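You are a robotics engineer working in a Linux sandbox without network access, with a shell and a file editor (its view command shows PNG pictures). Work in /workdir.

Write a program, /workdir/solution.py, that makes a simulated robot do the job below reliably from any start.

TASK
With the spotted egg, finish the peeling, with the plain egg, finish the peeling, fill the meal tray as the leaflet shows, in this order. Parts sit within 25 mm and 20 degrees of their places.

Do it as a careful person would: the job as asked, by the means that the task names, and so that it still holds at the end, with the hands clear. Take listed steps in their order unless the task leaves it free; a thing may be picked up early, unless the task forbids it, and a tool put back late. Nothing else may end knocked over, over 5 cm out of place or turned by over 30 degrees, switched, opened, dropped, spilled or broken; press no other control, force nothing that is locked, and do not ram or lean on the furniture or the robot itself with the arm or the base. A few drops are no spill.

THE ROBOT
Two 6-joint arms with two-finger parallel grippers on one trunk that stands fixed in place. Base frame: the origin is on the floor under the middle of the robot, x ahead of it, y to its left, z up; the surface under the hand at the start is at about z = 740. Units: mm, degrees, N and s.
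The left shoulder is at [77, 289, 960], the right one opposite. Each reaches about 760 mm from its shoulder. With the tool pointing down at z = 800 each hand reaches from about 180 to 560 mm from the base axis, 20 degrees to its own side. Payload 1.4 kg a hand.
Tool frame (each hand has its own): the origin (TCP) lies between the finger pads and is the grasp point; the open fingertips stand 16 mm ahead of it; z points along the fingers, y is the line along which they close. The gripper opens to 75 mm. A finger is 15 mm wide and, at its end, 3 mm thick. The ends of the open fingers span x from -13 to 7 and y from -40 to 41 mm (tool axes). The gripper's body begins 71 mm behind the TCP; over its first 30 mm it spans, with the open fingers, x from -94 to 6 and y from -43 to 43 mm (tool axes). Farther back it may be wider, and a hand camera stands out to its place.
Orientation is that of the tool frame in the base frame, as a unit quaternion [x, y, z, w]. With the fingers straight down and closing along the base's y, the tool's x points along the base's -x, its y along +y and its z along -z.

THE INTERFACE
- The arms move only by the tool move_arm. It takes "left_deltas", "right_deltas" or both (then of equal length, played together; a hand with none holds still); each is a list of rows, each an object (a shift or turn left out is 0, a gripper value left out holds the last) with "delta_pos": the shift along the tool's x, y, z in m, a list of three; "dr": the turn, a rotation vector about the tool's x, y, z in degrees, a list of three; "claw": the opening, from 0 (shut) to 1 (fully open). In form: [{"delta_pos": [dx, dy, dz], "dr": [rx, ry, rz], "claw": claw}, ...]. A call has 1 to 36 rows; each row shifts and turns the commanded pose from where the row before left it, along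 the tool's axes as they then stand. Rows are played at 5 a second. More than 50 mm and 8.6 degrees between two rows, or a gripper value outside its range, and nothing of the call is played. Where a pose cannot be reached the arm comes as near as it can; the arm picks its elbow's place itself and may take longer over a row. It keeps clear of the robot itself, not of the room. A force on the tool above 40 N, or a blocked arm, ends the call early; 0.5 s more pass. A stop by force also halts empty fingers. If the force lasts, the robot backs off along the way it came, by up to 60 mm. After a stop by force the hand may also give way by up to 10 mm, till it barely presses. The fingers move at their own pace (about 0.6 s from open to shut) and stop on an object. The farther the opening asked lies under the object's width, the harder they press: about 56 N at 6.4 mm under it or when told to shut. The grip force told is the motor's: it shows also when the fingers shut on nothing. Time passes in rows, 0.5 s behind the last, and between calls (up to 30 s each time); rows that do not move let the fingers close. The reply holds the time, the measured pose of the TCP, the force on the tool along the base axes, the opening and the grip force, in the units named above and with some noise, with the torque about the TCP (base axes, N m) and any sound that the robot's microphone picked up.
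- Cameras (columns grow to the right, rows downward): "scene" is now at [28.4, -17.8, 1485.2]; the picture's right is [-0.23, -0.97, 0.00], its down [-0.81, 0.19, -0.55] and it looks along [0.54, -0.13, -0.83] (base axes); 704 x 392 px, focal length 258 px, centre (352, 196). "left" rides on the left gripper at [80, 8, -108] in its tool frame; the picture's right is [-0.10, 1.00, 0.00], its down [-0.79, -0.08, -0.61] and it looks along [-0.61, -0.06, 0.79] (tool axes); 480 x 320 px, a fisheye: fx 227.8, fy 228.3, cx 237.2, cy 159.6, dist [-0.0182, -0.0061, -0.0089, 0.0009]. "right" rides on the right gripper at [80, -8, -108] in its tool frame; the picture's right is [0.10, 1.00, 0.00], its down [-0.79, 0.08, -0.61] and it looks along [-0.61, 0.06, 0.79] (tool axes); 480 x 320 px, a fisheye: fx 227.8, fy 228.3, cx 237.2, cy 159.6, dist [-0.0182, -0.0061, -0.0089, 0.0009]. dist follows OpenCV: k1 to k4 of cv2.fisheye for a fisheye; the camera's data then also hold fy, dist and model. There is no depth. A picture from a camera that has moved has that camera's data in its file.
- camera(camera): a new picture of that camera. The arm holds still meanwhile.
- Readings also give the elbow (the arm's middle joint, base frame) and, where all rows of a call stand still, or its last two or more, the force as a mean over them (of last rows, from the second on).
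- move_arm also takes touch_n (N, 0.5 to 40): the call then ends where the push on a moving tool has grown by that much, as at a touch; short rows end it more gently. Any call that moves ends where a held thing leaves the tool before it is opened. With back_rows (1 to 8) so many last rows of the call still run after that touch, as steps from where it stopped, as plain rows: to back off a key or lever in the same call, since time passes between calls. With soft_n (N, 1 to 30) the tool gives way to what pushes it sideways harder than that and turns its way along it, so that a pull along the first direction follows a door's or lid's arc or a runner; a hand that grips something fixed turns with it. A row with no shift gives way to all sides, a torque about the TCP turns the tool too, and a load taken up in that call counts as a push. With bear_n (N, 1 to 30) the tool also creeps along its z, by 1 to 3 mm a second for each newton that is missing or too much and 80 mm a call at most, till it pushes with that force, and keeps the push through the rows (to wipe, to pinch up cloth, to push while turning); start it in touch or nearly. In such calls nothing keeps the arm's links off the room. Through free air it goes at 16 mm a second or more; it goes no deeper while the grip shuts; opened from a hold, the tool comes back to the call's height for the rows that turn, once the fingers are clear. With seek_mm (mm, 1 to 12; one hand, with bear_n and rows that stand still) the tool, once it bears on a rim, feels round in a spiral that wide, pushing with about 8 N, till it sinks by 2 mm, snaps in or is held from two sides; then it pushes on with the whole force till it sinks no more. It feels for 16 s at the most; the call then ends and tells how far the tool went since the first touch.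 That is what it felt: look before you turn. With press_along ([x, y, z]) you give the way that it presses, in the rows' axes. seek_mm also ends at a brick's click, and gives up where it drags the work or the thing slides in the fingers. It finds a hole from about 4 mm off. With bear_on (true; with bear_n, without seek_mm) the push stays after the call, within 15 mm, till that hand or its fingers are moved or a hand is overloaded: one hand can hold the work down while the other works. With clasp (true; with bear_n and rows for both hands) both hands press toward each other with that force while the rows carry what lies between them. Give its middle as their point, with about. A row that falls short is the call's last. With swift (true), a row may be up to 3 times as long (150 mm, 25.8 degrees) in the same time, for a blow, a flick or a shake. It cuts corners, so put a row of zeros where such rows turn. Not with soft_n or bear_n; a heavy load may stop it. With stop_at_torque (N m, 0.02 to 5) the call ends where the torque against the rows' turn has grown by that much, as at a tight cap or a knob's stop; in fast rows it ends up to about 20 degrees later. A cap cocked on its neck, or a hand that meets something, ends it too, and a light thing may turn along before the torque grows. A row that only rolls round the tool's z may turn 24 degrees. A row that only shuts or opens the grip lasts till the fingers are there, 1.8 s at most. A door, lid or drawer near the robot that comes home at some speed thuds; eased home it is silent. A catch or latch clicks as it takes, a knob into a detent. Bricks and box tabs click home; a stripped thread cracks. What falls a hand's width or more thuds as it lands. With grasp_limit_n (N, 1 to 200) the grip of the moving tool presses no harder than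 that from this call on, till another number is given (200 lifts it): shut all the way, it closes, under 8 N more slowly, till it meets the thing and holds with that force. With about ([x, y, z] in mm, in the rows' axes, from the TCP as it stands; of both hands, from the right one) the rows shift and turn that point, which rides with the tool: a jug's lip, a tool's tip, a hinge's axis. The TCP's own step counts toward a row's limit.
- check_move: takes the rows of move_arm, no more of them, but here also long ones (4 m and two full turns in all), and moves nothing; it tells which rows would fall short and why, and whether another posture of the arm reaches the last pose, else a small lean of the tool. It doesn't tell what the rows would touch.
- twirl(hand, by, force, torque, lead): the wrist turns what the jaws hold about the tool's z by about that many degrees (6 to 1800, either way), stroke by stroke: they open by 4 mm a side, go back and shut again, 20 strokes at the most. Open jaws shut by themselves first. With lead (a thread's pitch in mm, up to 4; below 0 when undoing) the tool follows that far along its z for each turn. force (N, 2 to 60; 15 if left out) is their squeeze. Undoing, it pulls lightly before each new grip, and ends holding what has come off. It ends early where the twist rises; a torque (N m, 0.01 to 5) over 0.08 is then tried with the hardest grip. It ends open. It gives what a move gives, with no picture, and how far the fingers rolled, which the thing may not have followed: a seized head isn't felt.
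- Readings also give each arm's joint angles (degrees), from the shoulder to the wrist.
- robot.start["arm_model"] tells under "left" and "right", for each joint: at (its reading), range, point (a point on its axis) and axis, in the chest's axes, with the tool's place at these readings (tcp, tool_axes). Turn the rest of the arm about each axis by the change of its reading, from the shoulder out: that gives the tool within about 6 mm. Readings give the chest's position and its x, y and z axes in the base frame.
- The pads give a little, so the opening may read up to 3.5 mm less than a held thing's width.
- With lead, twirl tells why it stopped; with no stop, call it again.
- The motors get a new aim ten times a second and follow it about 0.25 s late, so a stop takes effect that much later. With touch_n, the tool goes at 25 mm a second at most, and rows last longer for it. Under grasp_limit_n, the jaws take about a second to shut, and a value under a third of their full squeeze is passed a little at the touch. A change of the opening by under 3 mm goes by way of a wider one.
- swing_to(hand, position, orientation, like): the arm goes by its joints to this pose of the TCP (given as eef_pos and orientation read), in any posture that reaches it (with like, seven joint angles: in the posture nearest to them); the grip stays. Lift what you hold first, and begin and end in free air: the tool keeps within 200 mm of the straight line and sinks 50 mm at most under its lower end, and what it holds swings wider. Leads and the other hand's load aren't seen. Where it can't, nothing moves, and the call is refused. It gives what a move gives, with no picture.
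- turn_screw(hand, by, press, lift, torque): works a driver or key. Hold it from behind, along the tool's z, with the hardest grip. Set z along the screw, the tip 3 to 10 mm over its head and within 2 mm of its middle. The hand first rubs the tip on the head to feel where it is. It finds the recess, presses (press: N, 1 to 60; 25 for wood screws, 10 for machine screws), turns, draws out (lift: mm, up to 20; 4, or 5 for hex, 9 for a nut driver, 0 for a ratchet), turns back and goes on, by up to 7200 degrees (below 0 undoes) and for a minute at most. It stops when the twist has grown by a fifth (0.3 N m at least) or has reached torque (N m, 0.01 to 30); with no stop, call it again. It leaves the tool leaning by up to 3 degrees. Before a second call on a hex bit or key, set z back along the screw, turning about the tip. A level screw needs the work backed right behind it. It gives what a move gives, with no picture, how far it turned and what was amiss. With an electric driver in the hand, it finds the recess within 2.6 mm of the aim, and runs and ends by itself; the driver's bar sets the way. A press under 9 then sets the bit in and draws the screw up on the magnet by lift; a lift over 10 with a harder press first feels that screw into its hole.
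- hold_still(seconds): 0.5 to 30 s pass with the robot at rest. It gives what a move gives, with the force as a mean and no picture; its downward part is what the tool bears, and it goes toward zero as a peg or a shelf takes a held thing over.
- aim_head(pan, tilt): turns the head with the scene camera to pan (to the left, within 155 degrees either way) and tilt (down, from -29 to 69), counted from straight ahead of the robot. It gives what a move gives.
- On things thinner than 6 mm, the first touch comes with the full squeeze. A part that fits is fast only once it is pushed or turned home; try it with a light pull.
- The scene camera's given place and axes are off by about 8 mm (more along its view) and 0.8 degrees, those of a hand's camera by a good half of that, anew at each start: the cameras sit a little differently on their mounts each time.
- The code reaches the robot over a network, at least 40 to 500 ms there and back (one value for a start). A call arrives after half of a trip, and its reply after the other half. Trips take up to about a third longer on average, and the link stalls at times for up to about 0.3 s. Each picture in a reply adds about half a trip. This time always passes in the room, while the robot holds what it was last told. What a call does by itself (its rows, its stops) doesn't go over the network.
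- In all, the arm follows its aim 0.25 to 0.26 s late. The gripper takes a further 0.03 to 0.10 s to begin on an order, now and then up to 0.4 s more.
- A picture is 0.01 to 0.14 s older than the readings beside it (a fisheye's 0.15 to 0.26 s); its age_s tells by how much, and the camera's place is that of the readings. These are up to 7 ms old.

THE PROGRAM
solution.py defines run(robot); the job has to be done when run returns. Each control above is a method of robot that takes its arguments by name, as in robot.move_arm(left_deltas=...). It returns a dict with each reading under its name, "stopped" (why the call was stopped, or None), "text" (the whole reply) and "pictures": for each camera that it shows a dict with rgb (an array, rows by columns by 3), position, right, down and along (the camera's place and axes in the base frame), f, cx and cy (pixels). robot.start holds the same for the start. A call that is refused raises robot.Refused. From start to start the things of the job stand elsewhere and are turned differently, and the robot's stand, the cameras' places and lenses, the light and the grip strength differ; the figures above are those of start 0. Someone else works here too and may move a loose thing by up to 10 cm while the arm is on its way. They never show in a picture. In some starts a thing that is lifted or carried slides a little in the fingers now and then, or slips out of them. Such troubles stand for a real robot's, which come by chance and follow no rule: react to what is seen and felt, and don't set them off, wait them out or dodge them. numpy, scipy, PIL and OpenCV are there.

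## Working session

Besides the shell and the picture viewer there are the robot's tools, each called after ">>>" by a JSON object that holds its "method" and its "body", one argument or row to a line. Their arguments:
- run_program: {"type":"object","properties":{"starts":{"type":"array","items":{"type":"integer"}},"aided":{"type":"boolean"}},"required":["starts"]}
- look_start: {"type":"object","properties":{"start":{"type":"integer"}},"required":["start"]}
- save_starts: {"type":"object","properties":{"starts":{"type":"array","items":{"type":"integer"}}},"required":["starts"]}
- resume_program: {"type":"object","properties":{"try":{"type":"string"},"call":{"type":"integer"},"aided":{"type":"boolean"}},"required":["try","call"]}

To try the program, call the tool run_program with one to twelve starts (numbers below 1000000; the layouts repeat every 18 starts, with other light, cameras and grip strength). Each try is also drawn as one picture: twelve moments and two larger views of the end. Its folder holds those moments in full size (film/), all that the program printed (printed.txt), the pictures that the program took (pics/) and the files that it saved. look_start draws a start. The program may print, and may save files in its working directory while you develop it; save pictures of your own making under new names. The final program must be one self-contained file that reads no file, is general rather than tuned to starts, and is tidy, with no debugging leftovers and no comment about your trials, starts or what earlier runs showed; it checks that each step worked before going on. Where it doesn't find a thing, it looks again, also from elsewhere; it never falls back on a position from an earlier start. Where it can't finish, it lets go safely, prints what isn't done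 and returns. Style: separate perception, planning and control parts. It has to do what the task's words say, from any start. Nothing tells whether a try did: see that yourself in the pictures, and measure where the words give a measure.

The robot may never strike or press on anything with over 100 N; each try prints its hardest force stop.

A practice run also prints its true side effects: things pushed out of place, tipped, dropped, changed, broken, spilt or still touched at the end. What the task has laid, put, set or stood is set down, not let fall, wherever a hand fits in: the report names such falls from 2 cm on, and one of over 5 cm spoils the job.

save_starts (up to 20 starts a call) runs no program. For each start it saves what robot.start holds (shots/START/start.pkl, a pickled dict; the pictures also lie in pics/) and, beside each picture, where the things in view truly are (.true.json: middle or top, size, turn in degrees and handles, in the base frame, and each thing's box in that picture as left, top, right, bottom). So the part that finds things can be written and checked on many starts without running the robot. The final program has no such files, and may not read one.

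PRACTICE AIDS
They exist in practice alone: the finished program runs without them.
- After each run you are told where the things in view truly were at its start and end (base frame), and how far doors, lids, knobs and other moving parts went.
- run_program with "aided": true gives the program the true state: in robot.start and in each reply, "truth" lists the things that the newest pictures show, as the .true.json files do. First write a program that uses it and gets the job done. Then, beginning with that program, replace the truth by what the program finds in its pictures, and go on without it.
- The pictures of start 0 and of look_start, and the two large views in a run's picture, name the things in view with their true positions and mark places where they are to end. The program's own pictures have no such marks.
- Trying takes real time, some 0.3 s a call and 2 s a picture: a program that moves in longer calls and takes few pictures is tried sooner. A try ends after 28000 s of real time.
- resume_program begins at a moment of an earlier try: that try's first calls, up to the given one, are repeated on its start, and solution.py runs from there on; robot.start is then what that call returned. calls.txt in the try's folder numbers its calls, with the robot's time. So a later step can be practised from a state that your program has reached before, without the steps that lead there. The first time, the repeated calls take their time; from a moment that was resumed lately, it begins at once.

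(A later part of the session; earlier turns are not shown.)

```bash
cd /workdir; cat src/c_planning.py | head -420
```

```text
# ======================================================================
# Planning
# ======================================================================

HOVER = 55.0            # how far the hand waits and looks above a grasp or a place
RELEASE_GAP = 2.0       # room that each finger needs to let go
SLACK = 2.5             # how much less room will do for a move that is under way
PINCHED = 100.0         # a move that costs this much is too tight to begin, though one that is under way goes on
PLATFORM_EDGE, PLATFORM_TOP = 180.0, 900.0


# ---------------------------------------------------------------- clearance

def hand_model():
    """Points on the hand (tool frame): x, y, z, how it moves with the half opening, room it needs."""
    sections = ((16, (-6, 0, 6), 3, 0), (10, (-9, 7), 4.5, 0), (4, (-13, -3, 7), 6, 0), (-3, (-18, 7), 8, 0),
                (-11, (-24, -8, 7), 10, 1), (-20, (-35, 7), 13, 1), (-30, (-48, -20, 7), 17, 2),
                (-41, (-70, -32, 7), 22, 2), (-52, (-92, -64, -36, -14, 7), 27, 4))
    fingers = [(x, side * y, z, side, room) for z, xs, thickness, room in sections
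               for x in xs for y in (0, thickness) for side in (1, -1)]
    body = [(x, y, z, 0, 5) for x in (-94, -60, -27, 6) for y in (-43, 0, 43) for z in (-60, -100)]
    camera_and_wrist = [(90, 0, -121, 0, 28), (45, 0, -110, 0, 22), (-44, 0, -166, 0, 60)]
    return np.array(fingers + body + camera_and_wrist, float)


HAND = hand_model()
FINGERTIPS = HAND[HAND[:, 2] >= 10]


def hand_points(model, tools, openings):
    return transform(tools, model[:, :3] + np.multiply.outer(np.divide(openings, 2), model[:, 3])[..., None] * Y)


def distance_to_things(things, points):
    """Distance to the nearest of the things. A food makes way for a light push, so reaching into one counts for less."""
    distance = np.full(points.shape[:-1], 99.0)
    for thing in things:
        radius = np.hypot(*thing.kind.half[:2])
        near = (abs(points - at(thing.pose)) < np.array([radius, radius, thing.kind.half[2]]) + 75).all(-1)
        gap = thing.distance(points[near])
        distance[near] = np.minimum(distance[near], gap if thing.kind in HOLLOWS else gap - gap.clip(-6, 0) * 5 / 6)
    return distance


def distance_to_room(table, points, top=True):
    """Distance to the robot's platform, the leaflet and the table top."""
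    distance = np.maximum(points[..., 0] - PLATFORM_EDGE, points[..., 2] - PLATFORM_TOP)
    if top:
        distance = np.minimum(distance, points[..., 2] - TABLE_Z)
    if table.leaflet is not None:
        local = transform(inverse(table.leaflet @ turn(Y, LEAFLET_LEAN)), points)
        outside = np.maximum(np.maximum(-local[..., 0], abs(local[..., 1]) - LEAFLET_WIDTH / 2), local[..., 2] - LEAFLET_LENGTH)
        distance = np.minimum(distance, outside - 8)
    return distance


def others(table, thing):
    return [other for other in table.things if other is not thing]


def hand_clearance(table, things, tools, openings, model=HAND):
    points = hand_points(model, tools, openings)
    return (np.minimum(distance_to_things(things, points), distance_to_room(table, points)) - model[:, 4]).min(-1)


def ring_round(kind, height):
    """Points round a food (its own frame) at a height above its underside."""
    inset = kind.edge - np.sqrt(kind.edge ** 2 - max(kind.edge - height, 0) ** 2)
    ring = rounded_rectangle(*(2 * (kind.half[:2] - inset)), kind.corner - inset, height - kind.half[2])
    return along_loop(ring, 11.0)[0]


def side_room(table, thing, poses):
    """Room beside a food that lies at each of these poses."""
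    rings = [ring_round(thing.kind, height) for height in (8, thing.kind.half[2] + 2)]
    points = transform(levelled(poses), np.vstack([*rings, np.zeros(3)]))
    things = others(table, thing)
    room = distance_to_things([other for other in things if other.kind not in HOLLOWS], points)
    for vessel in (other for other in things if other.kind in HOLLOWS):
        room = np.minimum(room, vessel.distance(points, floor=False))
    return room.min(-1)


def lifted(tools, height=HOVER):
    return shift(height * Z) @ tools


def raised(tools, height=HOVER):
    """The poses higher up in the plane of the fingers, in which the open hand comes and goes."""
    closing = tools[..., :3, 1]
    up = Z - closing * closing[..., 2:]
    return shift(height * up / up[..., 2:].clip(0.3)) @ tools


def shortfall(value, plenty, least, slack=0.0):
    """A cost that is 0 from `plenty` on and grows to 1 at `least`. Below that it is pinched for a `slack`, then endless."""
    cost = ramp(value, plenty, least) ** 2 + (value < least) * PINCHED * (1 + least - value)
    return np.where(value < least - slack, np.inf, cost)


def nearness(tools, pose):
    """1 for tool poses that lie over or under a pose and are turned like it, falling to 0 for others."""
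    return ramp(norm((at(tools) - at(pose))[..., :2]), 80, 10) * ramp(angle_between(tools, pose), 40, 0)


def habit_cost(arm, tools):
    """Cost for leaving the pose that the arm has, and for going back to one where it met a setback."""
    return 1.5 * (1 - nearness(tools, arm.pose)) + sum(2.5 * nearness(tools, pose) for pose in arm.shunned)


def posture_cost(arm, tools):
    """Cost of working at these poses: for slanting, and for coming near the end of the arm's reach."""
    lean, tilt = np.degrees(np.arcsin(tools[..., 2, :2].clip(-1, 1))).T * [[-1], [1]]
    margin = arm.reach_margin(tools, lifted, raised)
    return ((lean - 5) / 35) ** 2 + (tilt / 25) ** 2 + 3 * shortfall(margin, 18, 2, 1.5) + habit_cost(arm, tools)


def crowding_cost(table, thing, tools, widths, gaps, least):
    """Cost for the want of room when the hand comes down to these poses with its fingers
    `gaps` away from a thing, and closes on it."""
    around = others(table, thing)
    room = np.minimum(hand_clearance(table, around, tools, widths + 2 * gaps),
                      hand_clearance(table, around, tools, widths + gaps / 2, FINGERTIPS))
    free = room >= least - SLACK
    for height in (12, 30):
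        room[free] = np.minimum(room[free], hand_clearance(table, around, raised(tools[free], height), (widths + 2 * gaps)[free]))
    return 4 * shortfall(room, 7, least, SLACK)


# ---------------------------------------------------------------- grasps

@dataclass
class Grasps:
    """Ways of gripping one thing; each field has one entry for each way."""
    tool: np.ndarray
    width: np.ndarray
    gap: np.ndarray
    cost: np.ndarray

    def __getitem__(self, which):
        return Grasps(*(field[which] for field in vars(self).values()))

    def __add__(self, other):
        return Grasps(*map(np.concatenate, zip(vars(self).values(), vars(other).values())))


def width_along(kind, directions):
    """What the fingers must span to close on a food along these directions (its own frame)."""
    if kind in (EGG, TANGERINE):
        return norm(directions * kind.size)
    dx, dy, dz = abs(directions).T
    if kind is TUB:
        return kind.size[1] + 10 * dz
    square = np.hypot(dy, dz)
    return (kind.size[1] + 13 * dx) / square + (kind is TEMPEH) * kind.size[2] * dz


def either_way(*values):
    return sorted({0, *values, *np.negative(values)})


def tools_at(thing, closing, lean, tilt, overlap, offset=0.0, height=0.0):
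    """Tool poses whose fingertips reach `overlap` past a point of a thing, and the widths that they span.
    The point lies `offset` along the thing and `height` above its middle."""
    frame = levelled(thing.pose)
    tools = (frame @ shift(np.outer(offset, X) + np.outer(height, Z)) @ tool_attitude(closing, lean, tilt)
             @ shift(np.outer(overlap - FINGERTIP, Z) + np.outer(np.clip(overlap / 5, 0, 3), X)))
    return tools, width_along(thing.kind, (inverse(frame) @ tools)[:, :3, 1])


def with_gaps(tools, widths, costs):
    """Grasps with a generous and with a tight gap between the open fingers and the thing."""
    gaps = np.minimum(9, (FULL_OPENING - 2 - widths) / 2)
    grasps = Grasps(tools, widths, gaps, costs) + Grasps(tools, widths, np.minimum(gaps, 4.5), costs + 1)
    return grasps[grasps.gap > 4]


def grasps_for(thing, far=False):
    """Candidate grasps for carrying a food. Those for a `far` one reach farther, and will do for a short way."""
    kind = thing.kind
    closings = np.arange(0, 360, 15) if kind.period in (0, 360) else [90, 270]
    leans = np.r_[np.arange(-31, 48, 6), 50, 53] if not far else np.r_[np.arange(-31, 42, 6), np.arange(44, 54, 1.5)]
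    tilts = either_way(*{TEMPEH: (), TUB: (10, 20) if far else ()}.get(kind, (10, 20, 28)))
    heights = kind.half[2] - np.array([6.5, 4]) if kind in (TEMPEH, TUB) else [0]
    offsets = either_way(*{ROLL: (12, 24, 34, 42), TEMPEH: (10, 20)}.get(kind, ()))
    offsets = [offset for offset in offsets if far or abs(offset) < 0.21 * kind.size[0]]
    closing, lean, tilt, overlap, offset, height = combinations(closings, leans, tilts, [10, 6], offsets, heights)
    tools, widths = tools_at(thing, closing, lean, tilt, overlap, offset, height)
    lengthwise = abs(dot(tools[:, :3, 1], thing.pose[:3, 0])) * (kind.period > 0)
    return with_gaps(tools, widths, 40 * lengthwise ** 2 * (1 - lengthwise ** 2) + (offset / 22) ** 2
                     + ((10 - overlap) / 6) ** 2 + (height - heights[0]) / 3)


def end_grasps(egg):
    """Grasps by an egg's ends, where the pads can't catch the loose pieces that still lean on its flanks."""
    grasps = grasps_for(egg)
    return grasps[abs(unit(grasps.tool[:, :3, 1] * [1, 1, 0]) @ egg.pose[:3, 0]) > 0.92]


def scoops_for(table, roll):
    """Grasps of a far roll with the hand on its side and wide open, the lower finger at the roll's foot.
    That finger must get down to the floor, so it needs room over any rim before the roll."""
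    closing, lean, tilt, offset = combinations(np.add.outer([90, 270], either_way(10)).ravel(), np.arange(-37, 44, 5),
                                               np.outer([-1, 1], [37, 42, 47, 52, 56]).ravel(), either_way(12, 24))
    tools, widths = tools_at(roll, closing, lean, tilt, np.ones(len(lean)), offset, np.zeros(len(lean)))
    gaps = (FULL_OPENING - 3 - widths) / 2
    tools = tools @ shift(np.outer(np.sign(tools[:, 2, 1]) * (gaps - 1.5), Y))
    lowest = hand_points(FINGERTIPS, tools, widths + 2 * gaps)[..., 2].min(-1)
    tools = raised(tools, (at(roll.pose)[2] - ROLL.half[2] + 1.5 - lowest)[:, None])
    scoops = Grasps(tools, widths, gaps, (offset / 12) ** 2 + (wrap(closing, 90) / 6) ** 2 + ramp(abs(tilt), 42, 56))
    scoops = scoops[np.maximum(*(reach_margin(hand, tools) for hand in SIDE)) > -10]
    rims = [vessel for vessel in table.vessels if not vessel.covers(at(roll.pose))]
    room = distance_to_things(rims, hand_points(HAND, scoops.tool, scoops.width + 2 * scoops.gap)).min(-1)
    return replace(scoops, cost=scoops.cost + 4 * shortfall(room, 14, 6, SLACK))


def far_grasps(table, thing):
    grasps = grasps_for(thing, far=True)
    return grasps + scoops_for(table, thing) if thing.kind is ROLL else grasps


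def is_scoop(tool):
    return abs(tool[2, 1]) > 0.55


def centred(holds):
    """Poses in the tool's frame, moved to the middle between the fingers."""
    return shift(-at(holds) * Y) @ holds


def gripped(thing, tool):
    """The pose of a thing in the tool's frame, once the closing fingers have squared and centred it."""
    skew = wrap(yaw_of(tool @ turn(Z, 90)) - 90 - yaw_of(thing.pose), 180) * (thing.kind.period == 180)
    return centred(inverse(nudged(tool, np.r_[0, 0, 0, -skew * Z])) @ thing.pose)


def is_close(A, B, looks):
    """Whether what a hand sees from one pose still holds at another; after some looks, less will do."""
    return norm(at(A) - at(B)) < 18 + 6 * looks and angle_between(A, B) < 14 + 3 * looks


def feasible_grasps(table, arm, thing, grasps, batch=250):
    """Those grasps that the arm can take, with their whole cost, in batches from the cheapest on."""
    fingertips = hand_points(np.array([[0, 4, FINGERTIP, 1], [0, -4, FINGERTIP, -1]]), grasps.tool, grasps.width)
    costs = grasps.cost + posture_cost(arm, grasps.tool) + litter_at(table, fingertips, 16).sum(-1) / 50
    grasps = replace(grasps, cost=costs)[np.argsort(costs)[:np.isfinite(costs).sum()]]
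    for first in range(0, len(grasps.cost), batch):
        some = grasps[first:first + batch]
        least = some.cost[0]
        some.cost = some.cost + crowding_cost(table, thing, some.tool, some.width, some.gap, 1.0)
        clear = hand_clearance(table, [thing], some.tool, some.width + 2 * some.gap) > 0
        yield least, some[np.isfinite(some.cost) & clear]


# ---------------------------------------------------------------- places

@dataclass
class Places:
    """Poses in which a thing may be laid down, and what each costs."""
    pose: np.ndarray
    cost: np.ndarray
    play: float = RELEASE_GAP   # room that the hand needs there on each side


def with_slants(kind, poses, costs, fine=False):
    """Places at these level poses, with the slants at which a kind may be let go; if `fine`, with more of them."""
    rolls = {EGG: np.arange(-180, 180, 12), ROLL: either_way(8, 15, 24), TANGERINE: either_way(12), TEMPEH: either_way(7)}
    pitches = {EGG: either_way(9), TANGERINE: either_way(12)}.get(kind, either_way(4, 8) if fine else [0])
    which, roll, pitch = combinations(np.flatnonzero(np.isfinite(costs)), rolls.get(kind, [0]), pitches)
    per_roll, per_pitch = {EGG: (0, 1 / 9), TANGERINE: (1 / 12, 1 / 9), ROLL: (1 / 12, 1 / 4)}.get(kind, (1 / 6, 1 / 4))
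    return Places(poses[which] @ turn(Y, pitch) @ turn(X, roll), costs[which] + (per_roll * roll) ** 2 + (per_pitch * pitch) ** 2)


def places_near(table, thing, target, hand, fine=False):
    """The target and those poses near it that will do as well; unless `fine`, only a few of them."""
    kind = thing.kind
    yaws = np.arange(0, 360, 15) if not kind.period else np.add.outer(np.arange(0, 360, kind.period), either_way(4, 8)).ravel()
    inward = np.outer([6, 12], unit((arm_base(hand) - at(target)) * [1, 1, 0]))
    moves = np.vstack([inward, transform(attitude(target), np.stack(combinations(*[either_way(2.5, 5, 8)] * 2, [0]), -1))])
    move, yaw = combinations(np.arange(len(moves)), yaws)
    poses = shift(moves[move]) @ target @ turn(Z, yaw)
    twins = [replace(food, pose=meal_place(table, food)) for food in others(table, thing) if food.kind is kind]
    left_for_twin = distance_to_things(twins, transform(poses, ring_round(kind, kind.half[2]))).min(-1)
    costs = ((norm(moves[move]) / 9) ** 2 + (wrap(yaw, kind.period or 15) / (4 if kind is EGG else 7)) ** 2
             + 3 * shortfall(side_room(table, thing, poses), 4, -1, SLACK) + 4 * ramp(left_for_twin, 10, 0) ** 2)
    aside = costs.reshape(len(moves), -1)[len(inward):]
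    aside[aside.argsort(0).argsort(0) >= (25 if fine else 1)] = np.inf
    return with_slants(kind, poses, costs, fine)


def meal_place(table, thing):
    """Where the leaflet puts a food."""
    x, y, yaw = next(row[2:] for row in MEAL if row[0] == thing.name)
    pose = table.tray.pose @ level([x, y, 0], yaw)
    return level(table.at_rest(thing.kind, at(pose)), yaw_of(pose))


def is_served(table, food, distance, angle):
    """Whether a food lies in its compartment, and within a distance and an angle of the leaflet's place."""
    if food.pose is None or table.tray.pose is None:
        return False
    place = meal_place(table, food)
    turned = wrap(yaw_of(food.pose) - yaw_of(place), 180) * (food.kind.period > 0)
    foot = transform(inverse(table.tray.pose) @ levelled(food.pose), ring_round(food.kind, 8))
    inside = hollow_distance(TRAY, foot, False).max() < (9 if food.kind is TUB else 5)
    return inside and norm(at(food.pose) - at(place)) < distance and abs(turned) < angle


def release_opening(table, thing, tool, width):
    """How wide the fingers may open to let go without pushing what stands beside them."""
    openings = np.minimum(width + 2 * np.arange(RELEASE_GAP, 8), FULL_OPENING)
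    room = hand_clearance(table, others(table, thing), np.stack([tool] * len(openings)), openings)
    return openings[room >= min(1.5, room[0] - 0.3)].max()


@dataclass
class Move:
    """A way for one arm to grip a thing and to lay it down."""
    arm: object
    grasp: Grasps
    place: np.ndarray       # the tool's pose when the thing is down
    cost: float


def best_place(table, arm, thing, grasps, places, bound=np.inf):
    """The cheapest move with one of these grasps to one of these places, if it costs less than `bound`."""
    move = None
    for some in np.array_split(np.argsort(grasps.cost), 1 + len(grasps.cost) * len(places.cost) // 30000):
        grasp, place = combinations(some, np.arange(len(places.cost)))
        holds = inverse(centred(inverse(grasps.tool) @ thing.pose))
        cost = grasps.cost[grasp] + places.cost[place]
        worthwhile = (cost < bound) & (dot(places.pose[place, 2, :3], holds[grasp, :3, 2]) < -0.45)
        grasp, place, cost = grasp[worthwhile], place[worthwhile], cost[worthwhile]
        tools = places.pose[place] @ holds[grasp]
        cost = cost + posture_cost(arm, tools)
        for batch in np.array_split(np.argsort(cost), 1 + len(cost) // 300):
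            batch = batch[cost[batch] < bound]
            if not len(batch):
                break
            total = cost[batch] + crowding_cost(table, thing, tools[batch], grasps.width[grasp[batch]], places.play, -1.0)
            if total.min() < bound:
                best = batch[total.argmin()]
                move, bound = Move(arm, grasps[grasp[best]], tools[best], total.min()), total.min() - 0.2
    return move


def plan_move(table, arm, thing, grasps, places, bound=np.inf):
    """The cheapest move of a thing from where it lies to one of the places, or None."""
    move = None
    for least, some in feasible_grasps(table, arm, thing, grasps):
        if not len(places.cost) or least + places.cost.min() >= bound:
            break
        move = best_place(table, arm, thing, some, places, bound) or move
        bound = bound if move is None else move.cost - 0.3
    return move


def cheapest(arms, plan):
    """The cheapest of the moves that plan(arm, bound) gives, or None."""
    best = None
    for arm in arms:
        best = plan(arm, PINCHED if best is None else best.cost) or best
    return best


def free_places(table, thing, positions, yaws, cost_of, most=120):
    """The cheapest level poses among these at which a food can lie by itself outside the tray, and their costs."""
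    positions = np.array([table.at_rest(thing.kind, position) for position in positions.reshape(-1, 3)
                          if not table.tray.covers(position) and (thing.kind is EGG or not table.dish.covers(position))])
    which, yaw = combinations(np.arange(len(positions)), yaws)
    poses = level(positions[which], yaw)
    around = distance_to_room(table, transform(poses, ring_round(thing.kind, 8)), top=False).min(-1)
    on_bare_table = at(poses)[:, 2] < TABLE_Z + thing.kind.half[2] + 1
    cost = 3 * shortfall(np.minimum(side_room(table, thing, poses), around), 35, 4) + 3 * thing.peeled * on_bare_table
    poses, cost = poses[np.isfinite(cost)], cost[np.isfinite(cost)]
    cost = cost + cost_of(poses)
    keep = np.argsort(cost)[:min(most, np.isfinite(cost).sum())]
    return poses[keep], cost[keep]


def relay_places(table, arms, thing, target):
    """Free places, clear of loose shell, at which one of the arms could grip a thing in the way that its target calls for."""
    grasps = grasps_for(thing)
    lowest = (hand_points(HAND, grasps.tool, grasps.width + 18)[..., 2] - HAND[:, 4]).min(-1)
    grasps = grasps[lowest > at(thing.pose)[2] - thing.kind.half[2] + 1.5]
    last = cheapest(arms, lambda arm, bound: best_place(
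        table, arm, thing, grasps, places_near(table, thing, target, arm.hand), bound))
    if last is None:
        return None
    hold = inverse(levelled(thing.pose)) @ last.grasp.tool

    def cost_of(poses):
        way = norm(at(poses) - at(thing.pose))
        cost = (posture_cost(last.arm, poses @ hold) + way / 150
                + litter_at(table, at(poses), 34) / 25 + 20 * ramp(way, 80, 50) * table.dish.covers(at(thing.pose)))
        cost[norm((at(poses) - arm_base(last.arm.hand))[:, :2]) > 520] += 3
        some = np.argsort(cost)[:1500]
        crowding = np.full(len(cost), np.inf)
        crowding[some] = crowding_cost(table, thing, poses[some] @ hold, np.full(len(some), last.grasp.width), 9.0, 1.0)
        return cost + crowding

    positions = ground_grid(np.array([470.0, -60, 0]), (190, 450), 35)
    return with_slants(thing.kind, *free_places(table, thing, positions, yaw_of(thing.pose) + np.arange(0, 360, 20), cost_of))


def spare_places(table, thing):
    """Free places within easy reach, not far from a held thing; also such a little higher, in case the fingertips stick out."""
    def cost_of(poses):
        return norm(at(poses) - at(thing.pose)) / 110 + 4 * ramp(strain(thing.kind, poses), 500, 650)

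    yaws = yaw_of(thing.pose) + np.arange(-60, 61, 20)
    poses, costs = free_places(table, thing, ground_grid(at(thing.pose), 308, 28), yaws, cost_of, 400)
    which, height = combinations(np.arange(len(costs)), [0, 7, 14])
    return with_slants(thing.kind, lifted(poses[which], height[:, None]), costs[which] + 2 * height, True)


# ---------------------------------------------------------------- far things

TUG = 30.0      # how far a vessel may be drawn to make room behind it
```

```bash
cd /workdir; cat src/c_planning.py | tail -n +421
```

```text
def strain(kind, poses):
    """How hard a thing is to reach: its distance from the handier arm, and more if a long one lies crosswise."""
    def for_hand(hand):
        across = np.sin(np.radians(yaw_of(poses) - azimuth(hand, at(poses)))) ** 2
        return norm((at(poses) - arm_base(hand))[..., :2]) + 120 * across * (kind.period == 180)

    return np.minimum(*map(for_hand, SIDE))


def distance_out(thing):
    """How far a thing lies from the nearer arm."""
    return min(norm((at(thing.pose) - arm_base(hand))[:2]) for hand in SIDE)


def wall_before(table, thing):
    """The tray or the dish if a thing lies just behind it, where the fingers find little room; else None."""
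    gaps = {vessel: gap_to(vessel, at(thing.pose)) for vessel in (table.tray, table.dish)}
    return next((vessel for vessel, gap in gaps.items()
                 if min(gaps.values()) > 0 and gap < 100 and at(vessel.pose)[0] < at(thing.pose)[0]), None)


def nearer_roll_first(table):
    """The rolls are alike, so let the first be the one that is easier to reach; it may lie in the other's way."""
    rolls = [food for food in table.things if food.kind is ROLL]
    for roll, pose in zip(rolls, sorted((roll.pose for roll in rolls), key=lambda pose: strain(ROLL, pose))):
        roll.pose = pose


def match_rolls(table):
    """Let the rolls trade names if more of them then lie in their places."""
    def served(rolls):
        return sum(is_served(table, roll, 25, 20) for roll in rolls)

    first, second = (food for food in table.foods if food.kind is ROLL)
    if served([replace(first, pose=second.pose), replace(second, pose=first.pose)]) > served([first, second]):
        first.pose, second.pose = second.pose, first.pose


def nearer_places(table, thing):
    """Free places not far off at which a far thing would be easier to grip."""
    def cost_of(poses):
        gain = strain(thing.kind, thing.pose) - strain(thing.kind, poses)
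        return 10 * shortfall(gain, 170, 15) + norm(at(poses) - at(thing.pose)) / 120

    yaws = yaw_of(thing.pose) + np.arange(-80, 81, 20)
    return with_slants(thing.kind, *free_places(table, thing, ground_grid(at(thing.pose), 330, 26), yaws, cost_of, 700))


def pressing_poses(arm, thing):
    """Tool poses that lay the shut fingers flat on top of a thing, and their costs."""
    offset, heading, pitch, roll, past = combinations(
        either_way(*{ROLL: (20, 36), TEMPEH: (18,)}.get(thing.kind, ())), either_way(10, 20),
        np.arange(36, 70, 4), [-90, -75, 75, 90], [30, 24, 18, 12, 6])
    points = transform(thing.pose, np.outer(offset, X)) + (thing.kind.half[2] + 25) * Z
    yaw = azimuth(arm.hand, points) + heading
    tools = (level(points, yaw) @ shift(np.outer(past, X)) @ tool_attitude(90, pitch) @ turn(Z, roll) @ shift(-FINGERTIP * Z))
    for _ in range(5):
        gaps = thing.distance(hand_points(HAND[HAND[:, 2] > -20], tools, np.zeros(len(tools)))).min(-1)
        tools = shift(-np.outer(gaps, Z)) @ tools
    costs = (3 * shortfall(arm.reach_margin(tools), 8, 1.5) + (heading / 20) ** 2 + (offset / 30) ** 2
             + ((30 - past) / 11) ** 2 + abs(abs(roll) - 90) / 40 + abs(pitch - 52) / 30 + 2 * habit_cost(arm, tools))
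    best = np.argsort(costs)[:min(400, np.isfinite(costs).sum())]
    return tools[best], costs[best]


def plan_draw(table, thing, arm, bound):
    """The move that presses the fingers on a far thing and draws it nearer, short of the others; or None."""
    def crowding(tools):
        return 4 * shortfall(hand_clearance(table, others(table, thing), lifted(tools, -3), np.zeros(len(tools))), 10, 1)

    tools, costs = pressing_poses(arm, thing)
    if not len(tools):
        return None
    costs, move = costs + crowding(tools), None
    aside, length = combinations(either_way(20, 40, 60, 80), [15, 26, 38, 50])
    strokes = shift(-length[:, None] * turn(Z, azimuth(arm.hand, at(thing.pose)) + aside)[:, :3, 0])
    gains = strain(thing.kind, thing.pose) - strain(thing.kind, strokes @ thing.pose)
    least_room = min(2, side_room(table, thing, thing.pose[None])[0] - 0.2)
    worth = 8 * shortfall(gains, 50, 2) + 4 * shortfall(side_room(table, thing, strokes @ thing.pose), 25, least_room)
    for k in np.argsort(worth):
        if worth[k] + costs.min() >= bound:
            break
        total = worth[k] + costs + crowding(strokes[k] @ tools)
        if total.min() < bound:
            tool, bound = tools[total.argmin()], total.min()
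            move = Move(arm, Grasps(tool, 0.0, 0.0, bound), strokes[k] @ tool, bound)
    return move


def plan_tug(table, vessel, arm, bound):
    """The move that dips the shut fingers into a vessel and draws it nearer by its wall; or None."""
    ahead, aside, closing, lean = combinations(np.arange(10, 140, 5), either_way(12, 24), [45, 90, 135], [0, 12, 24])
    tips = np.c_[at(vessel.pose)[0] - ahead, at(vessel.pose)[1] + aside, np.full(len(ahead), TABLE_Z + 12)]
    tools, shut = shift(tips) @ tool_attitude(closing, lean) @ shift(-FINGERTIP * Z), np.zeros(len(ahead))
    steps = np.arange(6, 22, 2)
    touching = np.array([hand_clearance(table, [vessel], shift(-step * X) @ tools, shut) < 0 for step in steps])
    costs = (4 * shortfall(hand_clearance(table, table.things, tools, shut), 8, 4, SLACK) + posture_cost(arm, tools)
             + (aside / 15) ** 2 + 3 * ramp(ahead, 80, 0) + np.where(touching.any(0), 0, np.inf))
    best = costs.argmin()
    around = [thing for thing in others(table, vessel) if thing not in table.contents(vessel)]
    rim = transform(shift(-TUG * X) @ vessel.pose, ring_round(vessel.kind, vessel.kind.half[2]))
    if costs[best] >= bound or distance_to_things(around, rim).min() < -1:
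        return None
    end = shift(-(steps[touching[:, best].argmax()] + TUG) * X) @ tools[best]
    return Move(arm, Grasps(tools[best], 0.0, 0.0, costs[best]), end, costs[best])


# ---------------------------------------------------------------- peeling

# A piece of shell comes off when something has slid some way over it: the pads do that on the
# flanks, and the floor of the dish on the underside and the blunt end.

RUB_FROM, RUB_TO = 3.0, 16.0    # how far the fingertips reach past the egg's middle before and after a rub
SCOUR_SWAY = 9.0                # how far an egg is drawn over the floor to each side


def off_flanks(egg, tools):
    """Angle between the line along which the fingers close and the line through an egg's flanks."""
    return np.degrees(np.arccos(abs(tools[:, :3, 1] @ egg.pose[:3, 1]).clip(0, 1)))


def plan_rub(table, arm, egg, bound=np.inf):
    """The move whose grasp is the lower end of a stroke down an egg's flanks; or None."""
    closing, lean, tilt = combinations(np.add.outer([90, 270], either_way(8)).ravel(), np.arange(-22, 27, 4), either_way(5))
    tools, widths = tools_at(egg, closing, lean, tilt, np.full(len(lean), RUB_TO - 1))
    costs = (wrap(closing, 90) / 6) ** 2 + (lean / 14) ** 2 + (tilt / 5) ** 2 + shortfall(-off_flanks(egg, tools), -15, -34)
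    best = min((some[some.cost.argmin()] for _, some in feasible_grasps(table, arm, egg, with_gaps(tools, widths, costs))
                if len(some.cost)), key=lambda grasp: grasp.cost, default=None)
    return Move(arm, best, best.tool, best.cost) if best is not None and best.cost < bound else None


def side_grasps(egg):
    """Grasps across an egg with the camera over its blunt end; best with the pads on its flanks,
    where they can't catch another piece."""
    closing, lean, tilt, overlap = combinations([90], np.arange(-34, 54, 6), either_way(6, 12, 18, 26), [9, 6])
    tools, widths = tools_at(egg, closing, lean, tilt, overlap)
    return with_gaps(tools, widths, np.minimum(off_flanks(egg, tools) / 11, 3) ** 2 + (overlap < 9))


def places_in_dish(table, arm, egg, cost_of):
    """The cheapest free level poses for an egg in the dish, and their costs.
    `cost_of` gets the poses and how far each lies beyond the middle of the dish."""
    outward = unit((at(table.dish.pose) - arm_base(arm.hand)) * [1, 1, 0])
    grid = transform(table.dish.pose, ground_grid(np.zeros(3), DISH.half[:2] - 38, 11).reshape(-1, 3))
    yaws = yaw_of(egg.pose) + np.arange(-180, 180, 20)
    return free_places(table, egg, grid, yaws, lambda poses: (
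        cost_of(poses, dot(at(poses) - at(table.dish.pose), outward)) + abs(wrap(yaw_of(poses) - yaw_of(egg.pose))) / 90), 150)


def resting_places(table, arm, egg):
    """Clean places on the near side of the dish where an egg lies with its flanks level and with room all round,
    and from which the hand can tip it onto its blunt end."""
    tipping = tool_attitude(90, -28) @ shift(-7 * Z)

    def cost_of(poses, beyond):
        beside = transform(poses, np.array([[42.0, 0, 0], [-42, 0, 0], [0, 36, 0], [0, -36, 0]]))
        room = distance_to_things(others(table, egg), beside + 5 * Z).min(-1)
        return (litter_at(table, at(poses), 26) / 25 + litter_at(table, beside, 14).sum(-1) / 100
                + 4 * ramp(room, 12, -6) ** 2 + ((beyond + 22) / 22) ** 2 + np.minimum(posture_cost(arm, poses @ tipping), 12))

    poses, costs = places_in_dish(table, arm, egg, cost_of)
    which, roll, pitch = combinations(np.arange(len(costs)), np.arange(-180, 180, 10), either_way(8))
    return Places(poses[which] @ turn(Y, pitch) @ turn(X, roll), costs[which] + (pitch / 7) ** 2
                  + np.minimum((wrap(roll, 180) / 9) ** 2, 9 + abs(wrap(roll, 180)) / 10) + 5 * (abs(roll) > 90))


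def scouring_places(table, arm, egg, piece):
    """Clean places on the far side of the dish where an egg would touch the floor with a piece of its shell."""
    def cost_of(poses, beyond):
        return litter_at(table, at(poses), 24) / 40 + 16 * ramp(beyond, 60, -20) ** 2 + norm(at(poses) - at(egg.pose)) / 60

    poses, costs = places_in_dish(table, arm, egg, cost_of)
    roll_now = np.degrees(np.arctan2(egg.pose[2, 1], egg.pose[2, 2]))
    rolls, pitches = (roll_now + np.array(either_way(12)), [-68, -73, -78]) if piece == CAP else (either_way(12, 24), either_way(11, 22))
    which, roll, pitch = combinations(np.arange(len(costs)), rolls, pitches)
    poses = poses[which] @ turn(Y, pitch) @ turn(X, roll)
    poses[:, 2, 3] += norm(poses[:, 2, :3] * EGG.half) - EGG.half[2]
    off_floor = np.degrees(np.arccos(np.clip(poses[:, 2, :3] @ (X if piece == CAP else Z), -1, 1)))
    costs = costs[which] + 4 * shortfall(-off_floor, -12, -26 if piece == CAP else -31)
    return Places(poses[np.isfinite(costs)], costs[np.isfinite(costs)], SCOUR_SWAY)


# ---------------------------------------------------------------- paths

UPRIGHT = 999   # in place of a pull: the way leads through an upright pose near the arm's base


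def parking(hand):
    """A tool pose beside the work, out of the way of the other arm and of the scene camera."""
    return shift([260, 470 * SIDE[hand], 980]) @ tool_attitude(90 + 35 * SIDE[hand])


def viewpoint(arm, thing, bound):
    """The move to a pose from which a hand's camera overlooks a thing; None if the arm has none."""
    heading, lean, distance = combinations(np.arange(-60, 61, 20), [5, 15, 25, 40], [250, 220, 290, 330, 400])
    tools = tool_attitude(azimuth(arm.hand, at(thing.pose)) + 90 + heading, lean)
    tools = shift(at(thing.pose)) @ tools @ shift(-CAMERA_IN_TOOL - np.outer(distance, unit(np.array([-0.35, 0, 0.94]))))
    costs = (3 * shortfall(arm.reach_margin(tools), 25, 5) + abs(lean - 15) / 20 + 8 * ramp(distance, 250, 410)
             + abs(heading) / 50 + 2 * habit_cost(arm, tools))
    return Move(arm, None, tools[costs.argmin()], costs.min()) if costs.min() < bound else None


def waypoint(hand, tool):
    """A tool pose as azimuth, radius, height, closing direction against the azimuth, tilt and lean."""
    closing, tilt, lean = Rotation.from_matrix((tool @ turn(Y, 180))[:3, :3]).as_euler('ZXY', degrees=True)
    swing, offset = azimuth(hand, at(tool)), at(tool) - arm_base(hand)
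    return np.array([swing, norm(offset[:2]), at(tool)[2], wrap(closing - swing), tilt, -lean])


def pose_at(hand, waypoints):
    swing, radius, z, closing, tilt, lean = waypoints.T
    position = np.c_[radius * np.cos(np.radians(swing)), radius * np.sin(np.radians(swing)), z] + arm_base(hand) * [1, 1, 0]
    return shift(position) @ tool_attitude(swing + closing + 90, lean, tilt)


def lookouts(hand):
    """Tool poses from which a hand's camera sees wide stretches of the table."""
    return pose_at(hand, np.array([[swing * SIDE[hand], 370, 965, 0, 0, 8] for swing in (5, -35)], float))


def eased(length):
    """Shares of a leg for its rows, starting and ending softly; `length` is in full-speed rows."""
    share = np.linspace(0, 1, 2 + int(1.5 * length))[1:]
    return share * share * (3 - 2 * share)


def straight(start, goal, pace):
    """Rows along a straight line, of at most `pace` mm each."""
    step = step_between(start, goal)
    return nudged(start, np.outer(eased(max(norm(step[:3]) / pace, norm(step[3:]) / min(7, pace / 3))), step))


def arc(hand, start, goal, pull, pace):
    """Rows that swing round the arm's base from one waypoint to another, drawn in by `pull` half way."""
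    def poses(share):
        return pose_at(hand, start + np.outer(share, goal - start) - np.outer(np.sin(np.pi * share) * pull, np.eye(6)[1]))

    probe = poses(np.linspace(0, 1, 21))
    fastest = max(norm(np.diff(at(probe), axis=0)).max() / pace, angle_between(probe[:-1], probe[1:]).max() / min(7.5, pace / 5))
    return poses(eased(20 * fastest))


def plan_path(table, arm, goal, opening, load=None):
    """Rows from the arm's pose to a goal, over the things between, and no higher than need be.
    `load` is the thing in the hand. The farther out the hand is, the more it sways off its path."""
    things, pace = others(table, load), 45 if load is None else 30

    def clearance(tools):
        room = hand_clearance(table, things, tools, np.full(len(tools), opening))
        if load is not None:
            points = np.vstack([ring_round(load.kind, height) for height in (1, 8, load.kind.half[2])])
            points = transform(tools @ inverse(arm.pose) @ levelled(load.pose), points)
            room = np.minimum(room, np.minimum(distance_to_things(things, points), distance_to_room(table, points)).min(-1))
        return room

    first, last = waypoint(arm.hand, arm.pose), waypoint(arm.hand, goal)
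    ends = np.stack([arm.pose, goal])
    end_room, spare = clearance(ends), min(5.0, arm.reach_margin(ends).min()) - 0.5
    options = []
    for rise, pull in sorted(zip(*combinations([0, 15, 35, 65, 110, 170], [0, 40, 100, 180, UPRIGHT])), key=lambda o: o[0] + o[1] / 4):
        a, b = (np.r_[end[:2], max(end[2], min(first[2], last[2]) + rise), end[3:]] for end in (first, last))
        upright = np.array([(a[0] + b[0]) / 2, 450, max(a[2], b[2]), 0, 0, 10])
        across = [(a, upright, 0), (upright, b, 0)] if pull == UPRIGHT else [(a, b, pull)]
        rows = np.vstack([arc(arm.hand, *leg, pace) for leg in ((first, a, 0), *across, (b, last, 0))
                          if norm(leg[1] - leg[0]) > 0.01] or [goal[None]])
        sway = 23 + 15 * ramp(norm((at(rows) - arm_base(arm.hand))[:, :2]), 450, 610)
        needed = np.min(end_room[:, None] - 2 + 0.3 * norm(at(rows) - at(ends)[:, None]), 0).clip(max=sway)
        lack = max(0, np.max(needed - clearance(rows))) + 3 * max(0, spare - arm.reach_margin(rows).min())
        if lack == 0:
            return rows
        options.append((lack, len(options), rows))
    return min(options)[2]
```

```bash
cd /workdir; cat src/a_geometry.py
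```

```text
"""Peel two eggs in their dish, then fill the meal tray as its leaflet shows.

Units are mm, degrees, N and s. A pose is a 4 x 4 matrix in the base frame;
most functions also take stacks of poses.
"""
from contextlib import suppress
from copy import copy
from dataclasses import dataclass, replace
from functools import cached_property, partial

import cv2
import numpy as np
from scipy.ndimage import map_coordinates
from scipy.optimize import least_squares, linear_sum_assignment
from scipy.spatial.transform import Rotation

# ======================================================================
# Geometry
# ======================================================================

X, Y, Z = np.eye(3)


def turn(axis, degrees):
    """Pose that turns about an axis through the origin."""
    vector = np.asarray(degrees, float)[..., None] * axis
    T = np.zeros(vector.shape[:-1] + (4, 4))
    R = Rotation.from_rotvec(vector.reshape(-1, 3), degrees=True).as_matrix()
    T[..., :3, :3] = R.reshape(vector.shape[:-1] + (3, 3))
    T[..., 3, 3] = 1
    return T


def shift(offset):
    """Pose that only shifts."""
    offset = np.asarray(offset, float)
    T = np.tile(np.eye(4), offset.shape[:-1] + (1, 1))
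    T[..., :3, 3] = offset
    return T


def at(T):
    """Position of a pose."""
    return T[..., :3, 3]


def attitude(T):
    """The pose without its position."""
    return shift(-at(T)) @ T


def inverse(T):
    return np.linalg.inv(T)


def transform(T, points):
    return points @ np.swapaxes(T[..., :3, :3], -1, -2) + at(T)[..., None, :]


def nudged(T, step):
    """The pose shifted by step[:3] and turned about its own origin by step[3:] (base axes)."""
    return shift(at(T) + step[..., :3]) @ turn(step[..., 3:], 1.0) @ attitude(T)


def step_between(A, B):
    """The step for which nudged(A, step) is B."""
    rotation = Rotation.from_matrix(B[:3, :3] @ A[:3, :3].T).as_rotvec(degrees=True)
    return np.r_[at(B) - at(A), rotation]


def angle_between(A, B):
    return np.degrees(np.arccos(np.clip((np.sum(A[..., :3, :3] * B[..., :3, :3], (-1, -2)) - 1) / 2, -1, 1)))


def yaw_of(T):
    return np.degrees(np.arctan2(T[..., 1, 0], T[..., 0, 0]))


def level(position, yaw):
    """Pose of a thing that lies level."""
    return shift(position) @ turn(Z, yaw)


def levelled(T):
    """The pose without its slant."""
    return level(at(T), yaw_of(T))


def wrap(angle, period=360.0):
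    return (angle + period / 2) % period - period / 2


def norm(vectors):
    return np.linalg.norm(vectors, axis=-1)


def unit(vectors):
    return vectors / (norm(vectors)[..., None] + 1e-9)


def dot(a, b):
    return np.sum(a * b, axis=-1)


def ramp(value, zero, one):
    return np.clip((value - zero) / (one - zero), 0, 1)


def combinations(*values):
    """All combinations of the values, as one flat array for each."""
    return [grid.ravel() for grid in np.meshgrid(*values, indexing='ij')]


def tool_attitude(closing, lean=0.0, tilt=0.0):
    """Fingers down and closing along the yaw `closing`; `lean` tips the hand about that
    line toward its camera, and `tilt` takes that line out of the level."""
    return turn(Z, np.asarray(closing) - 90) @ turn(X, tilt) @ turn(Y, 180 - np.asarray(lean))


def ground_grid(middle, reach, cell):
    """Points on a level grid about `middle`; rows run along x and columns along y."""
    xs, ys = (np.arange(-int(r / cell), int(r / cell) + 1) * cell for r in np.broadcast_to(reach, 2))
    return middle + np.stack(np.meshgrid(xs, ys, [0], indexing='ij'), -1)[:, :, 0]


# ---------------------------------------------------------------- the arms

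SIDE = {'left': 1, 'right': -1}
UPPER_ARM, FOREARM, WRIST_LINK, SHOULDER_OFFSET = 264.0, 252.24, 74.0, 20.0
FOREARM_KINK = 13.76
WRIST_IN_TOOL = np.array([-44.0, 0.0, -166.3])
CAMERA_IN_TOOL = np.array([80.0, 0.0, -108.0])
JOINT_LIMITS = np.array([[-140, 140], [-88, 118], [2, 175], [-88, 88], [-88, 88], [-118, 118]], float)
FULL_OPENING = 75.0
FINGERTIP = 16.0


def arm_base(hand):
    return np.array([60.0, 300.0 * SIDE[hand], 960.0])


def azimuth(hand, position):
    offset = position - arm_base(hand)
    return np.degrees(np.arctan2(offset[..., 1], offset[..., 0]))


def joints(hand, T):
    """Joint angles for a tool pose, and the length that the stretched arm would have to spare."""
    wrist = transform(T, WRIST_IN_TOOL[None])[..., 0, :] - arm_base(hand)
    swing = np.arctan2(wrist[..., 1], wrist[..., 0])
    out = np.stack([np.cos(swing), np.sin(swing), 0 * swing], -1)
    x, z = T[..., :3, 0], T[..., :3, 2]
    pitch = np.arctan2(dot(z, out), -z[..., 2])
    r = dot(wrist, out) - WRIST_LINK * np.sin(pitch) - SHOULDER_OFFSET
    h = wrist[..., 2] + WRIST_LINK * np.cos(pitch)
    d = np.hypot(r, h)

    def corner(a, b, opposite):
        return np.degrees(np.arccos(np.clip((a * a + b * b - opposite ** 2) / (2 * a * b), -1, 1)))

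    shoulder = np.degrees(np.arctan2(r, h)) - corner(UPPER_ARM, d, FOREARM)
    elbow = 180 - corner(UPPER_ARM, FOREARM, d) + FOREARM_KINK
    sideways = np.arcsin(np.clip(dot(z, np.cross(Z, out)), -1, 1))
    unrolled = -np.cos(pitch)[..., None] * out - np.sin(pitch)[..., None] * Z
    roll = np.arctan2(dot(x, np.cross(z, unrolled)), dot(x, unrolled))
    q = np.stack([np.degrees(swing), shoulder, elbow, 180 - np.degrees(pitch) - shoulder - elbow,
                  np.degrees(sideways), np.degrees(roll)], -1)
    return q, UPPER_ARM + FOREARM - d


def joint_slopes(hand, T):
    """How a tool's height and its tilt about x and y (rows) change with the arm's height and
    with each joint after the first (columns)."""
    swing, shoulder, elbow, pitch = np.radians(np.moveaxis(joints(hand, T)[0][..., :4, None], -2, 0))
    out = np.cos(swing) * X + np.sin(swing) * Y
    side, bend = np.cross(Z, out), shoulder + elbow + pitch
    wrist = transform(T, WRIST_IN_TOOL[None])[..., 0, :]
    pivot = arm_base(hand) + SHOULDER_OFFSET * out
    points = [pivot, pivot + UPPER_ARM * np.sin(shoulder) * out, wrist - WRIST_LINK * np.sin(bend) * out, wrist, wrist]
    axes = [side, side, side, np.cos(bend) * out - np.sin(bend) * Z, T[..., :3, 2]]
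    slopes = [np.concatenate([np.radians(np.cross(axis, at(T) - point)[..., 2:]), axis[..., :2]], -1)
              for axis, point in zip(axes, points)]
    return np.stack([np.broadcast_to(X, out.shape), *slopes], -1)


def reach_margin(hand, T):
    """How far a tool pose lies inside the arm's reach: the least of mm and degrees to spare."""
    q, spare = joints(hand, T)
    return np.minimum(spare, np.minimum(q - JOINT_LIMITS[:, 0], JOINT_LIMITS[:, 1] - q).min(-1))


# ---------------------------------------------------------------- the things

TABLE_Z = 740.0


def rounded_rectangle(length, width, radius, z):
    angle = np.radians(np.repeat([0, 90, 180, 270], 7) + np.tile(np.linspace(0, 90, 7), 4))
    corners = np.repeat([[1, 1], [-1, 1], [-1, -1], [1, -1]], 7, 0) * [length / 2 - radius, width / 2 - radius]
    return np.c_[corners + radius * np.c_[np.cos(angle), np.sin(angle)], np.full(len(angle), z)]


def revolved(xs, radii):
    """Points on a body that is round about its x axis."""
    angle = np.radians(np.arange(0, 360, 12))
    return np.vstack([np.c_[np.full(len(angle), x), r * np.cos(angle), r * np.sin(angle)]
                      for x, r in zip(xs, radii)])


def ovoid(size, taper=0.0):
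    angle = np.radians(np.linspace(4, 176, 21))
    return revolved(np.cos(angle), np.sin(angle) * (1 - taper * np.cos(angle))) * np.array(size) / 2


@dataclass(frozen=True, eq=False)
class Kind:
    """A sort of thing. Its frame is at its middle, with x along its length."""
    name: str
    size: tuple
    corner: float           # radius of its corners, seen from above
    edge: float             # radius of its upper and lower edges
    period: float           # turn about the vertical after which it looks the same; 0 if round
    outline: np.ndarray     # points whose silhouette has the kind's colour

    @property
    def half(self):
        return np.array(self.size, float) / 2


EGG_TAPER = 0.12
EGG = Kind('egg', (56.5, 44, 44), 22, 22, 360, ovoid((56, 43.4, 43.4), EGG_TAPER))
ROLL = Kind('roll', (118, 37, 35), 17.5, 17.5, 180,
            revolved([-58, -56, -52, -47, -41, 41, 47, 52, 56, 58],
                     [7, 11, 15, 17.2, 18, 18, 17.2, 15, 11, 7]) * [1, 0.97, 0.93])
TEMPEH = Kind('tempeh', (68, 44, 19), 4, 2, 180,
              np.vstack([rounded_rectangle(69 - cut, 45 - cut, 6, z)
                         for cut, z in ((4, -9.5), (0, -7), (0, 6), (4, 8.5))]))
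TUB = Kind('tub', (48, 48, 29), 24, 1, 0, rounded_rectangle(33.4, 33.4, 16.7, 15))
TUB_FROM_SIDE = np.vstack([TUB.outline, rounded_rectangle(42, 42, 21, 10), rounded_rectangle(36, 36, 18, -14.5)])
TANGERINE = Kind('tangerine', (52, 52, 46), 26, 23, 0, ovoid((54, 54, 54)))
DISH = Kind('dish', (210, 180, 30), 36, 0, 180,
            np.vstack([rounded_rectangle(210, 180, 36, 15), rounded_rectangle(186, 156, 25, -15)]))
PLATTER = Kind('platter', (200, 300, 14), 22, 0, 180, rounded_rectangle(200, 300, 22, 7))
TRAY = Kind('tray', (280, 216, 26), 18, 0, 360, rounded_rectangle(280, 216, 18, 13))

# The hollows of each vessel: floor thickness, how far the walls slope in, corner radius,
# and for each hollow its middle x, middle y, length and width at the rim.
HOLLOWS = {DISH: (3.0, 12.0, 33.0, [(0, 0, 204, 174)]),
           PLATTER: (4.0, 4.0, 19.0, [(0, 0, 194, 294)]),
           TRAY: (3.5, 4.0, 15.0, [(-73.4, 55.7, 110.2, 80.5), (22.5, 55.7, 62.4, 80.5), (95.8, 55.7, 66.3, 80.5),
                                   (-54.4, -45.7, 148.2, 101.7), (78.8, -45.7, 99.7, 101.7)])}

# A grid just above the dish's floor (its own frame), on which loose shell is mapped.
FLOOR_CELL = 2.0
DISH_FLOOR = ground_grid((HOLLOWS[DISH][0] + 3 - DISH.half[2]) * Z, DISH.half[:2] - 12, FLOOR_CELL)

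# The leaflet's frame is at the middle of its lower edge, with x pointing behind it.
LEAFLET_WIDTH, LEAFLET_LENGTH, LEAFLET_LEAN = 420.0, 297.0, 27.0

# What the leaflet shows, in its order: thing, kind, x, y and yaw in the tray's frame.
MEAL = (('spotted egg', EGG, -98.0, 55.7, 90.0), ('plain egg', EGG, -48.8, 55.7, 90.0),
        ('first roll', ROLL, -54.4, -22.7, 0.0), ('second roll', ROLL, -54.4, -68.7, 0.0),
        ('tempeh', TEMPEH, 78.8, -45.7, 0.0), ('tub', TUB, 22.5, 55.7, 0.0),
        ('tangerine', TANGERINE, 95.8, 55.7, 0.0))

# An egg's x points to its pointed end and its z to the patch that is already peeled.
# The shell that is left is in four pieces: opposite the patch, on the blunt end, and on both flanks.
UNDERSIDE, CAP, FLANKS = 'underside', 'blunt end', 'flanks'

# The edge of that shell: degrees round from the patch, and degrees from the pointed end.
SHELL_EDGE = np.array([[-180, 52], [-92, 43], [-55, 48], [-42, 58], [-30, 72], [-38, 103], [-20, 113], [-4, 121],
                       [18, 106], [35, 102], [38, 64], [78, 53], [180, 52]], float)


def on_egg(around, from_tip):
    """Points on an egg (its own frame) and its normals there."""
    around, from_tip = np.radians(around), np.radians(from_tip)
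    sphere = np.stack([np.cos(from_tip), np.sin(from_tip) * np.sin(around), np.sin(from_tip) * np.cos(around)], -1)
    return sphere * EGG.half * (1 - EGG_TAPER * sphere[:, :1] * [0, 1, 1]), unit(sphere / EGG.half)


def is_bare(points):
    """Which points on an egg (its own frame) had no shell to begin with."""
    around = np.degrees(np.arctan2(points[:, 1], points[:, 2]))
    from_tip = np.degrees(np.arccos(np.clip(points[:, 0] / EGG.half[0], -1, 1)))
    return from_tip < np.interp(around, np.sort(SHELL_EDGE[:, 0]), SHELL_EDGE[:, 1])


def prism_distance(points, half, corner, edge=0.0):
    """Signed distance to a box with rounded upright corners and rounded upper and lower edges."""
    dx, dy = abs(points[..., 0]) - half[0] + corner, abs(points[..., 1]) - half[1] + corner
    side = np.hypot(dx.clip(0), dy.clip(0)) + np.minimum(np.maximum(dx, dy), 0) - corner + edge
    dz = abs(points[..., 2]) - half[2] + edge
    return np.hypot(side.clip(0), dz.clip(0)) + np.minimum(np.maximum(side, dz), 0) - edge


def hollow_distance(kind, points, floor=True):
    """Signed distance to the free space inside a vessel (its own frame), which is open upward."""
    thickness, slope, corner, hollows = HOLLOWS[kind]
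    inset = slope * ramp(points[..., 2], kind.half[2], thickness - kind.half[2])
    middle_z = thickness - kind.half[2] + 500 if floor else 0
    return np.min([prism_distance(points - [x, y, middle_z], (length / 2 - inset, width / 2 - inset, 500), corner - inset)
                   for x, y, length, width in hollows], 0)


@dataclass(eq=False)
class Thing:
    name: str
    kind: Kind
    pose: np.ndarray = None
    peeled: bool = False
    certainty: float = 0.0      # weight of the views that an egg's attitude rests on

    @property
    def scale(self):
        return 0.96 if self.peeled else 1.0

    def distance(self, points, floor=True):
        """Signed distance from points to the thing's surface; of a vessel, with or without its floor."""
        local = transform(inverse(self.pose), points)
        outside = prism_distance(local, self.kind.half, self.kind.corner, self.kind.edge)
        if self.kind in HOLLOWS:
            near = outside < 40
            outside[near] = np.maximum(outside[near], -hollow_distance(self.kind, local[near], floor))
        return outside

    def covers(self, position, margin=0.0):
        """Whether a position lies over or under the thing."""
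        local = transform(inverse(self.pose), position[None])[0] * [1, 1, 0]
        return prism_distance(local, (*self.kind.half[:2], 500), self.kind.corner) < margin


class Table:
    """What stands on the table, as last seen."""

    def __init__(self):
        self.dish, self.tray, self.platter = (Thing(kind.name, kind) for kind in (DISH, TRAY, PLATTER))
        self.foods = [Thing(name, kind) for name, kind, *_ in MEAL]
        self.everything = [self.dish, self.tray, self.platter, *self.foods]
        self.leaflet = None
        self.litter = np.zeros(DISH_FLOOR.shape[:2])    # 1 where loose shell was last seen on the dish's floor

    @property
    def vessels(self):
        return [vessel for vessel in (self.dish, self.tray, self.platter) if vessel.pose is not None]

    @property
    def things(self):
        return [thing for thing in self.everything if thing.pose is not None]

    @property
    def eggs(self):
        return [food for food in self.foods if food.kind is EGG]

    def contents(self, thing):
        """The foods that lie in a thing."""
        return [food for food in self.foods if thing in self.vessels and food.pose is not None and thing.covers(at(food.pose))]

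    def at_rest(self, kind, position):
        """The position with the height that a thing of this kind has when it lies there."""
        floors = [HOLLOWS[v.kind][0] for v in self.vessels if kind not in HOLLOWS and v.covers(position)]
        return np.r_[position[:2], TABLE_Z + max(floors, default=0) + kind.half[2]]
```

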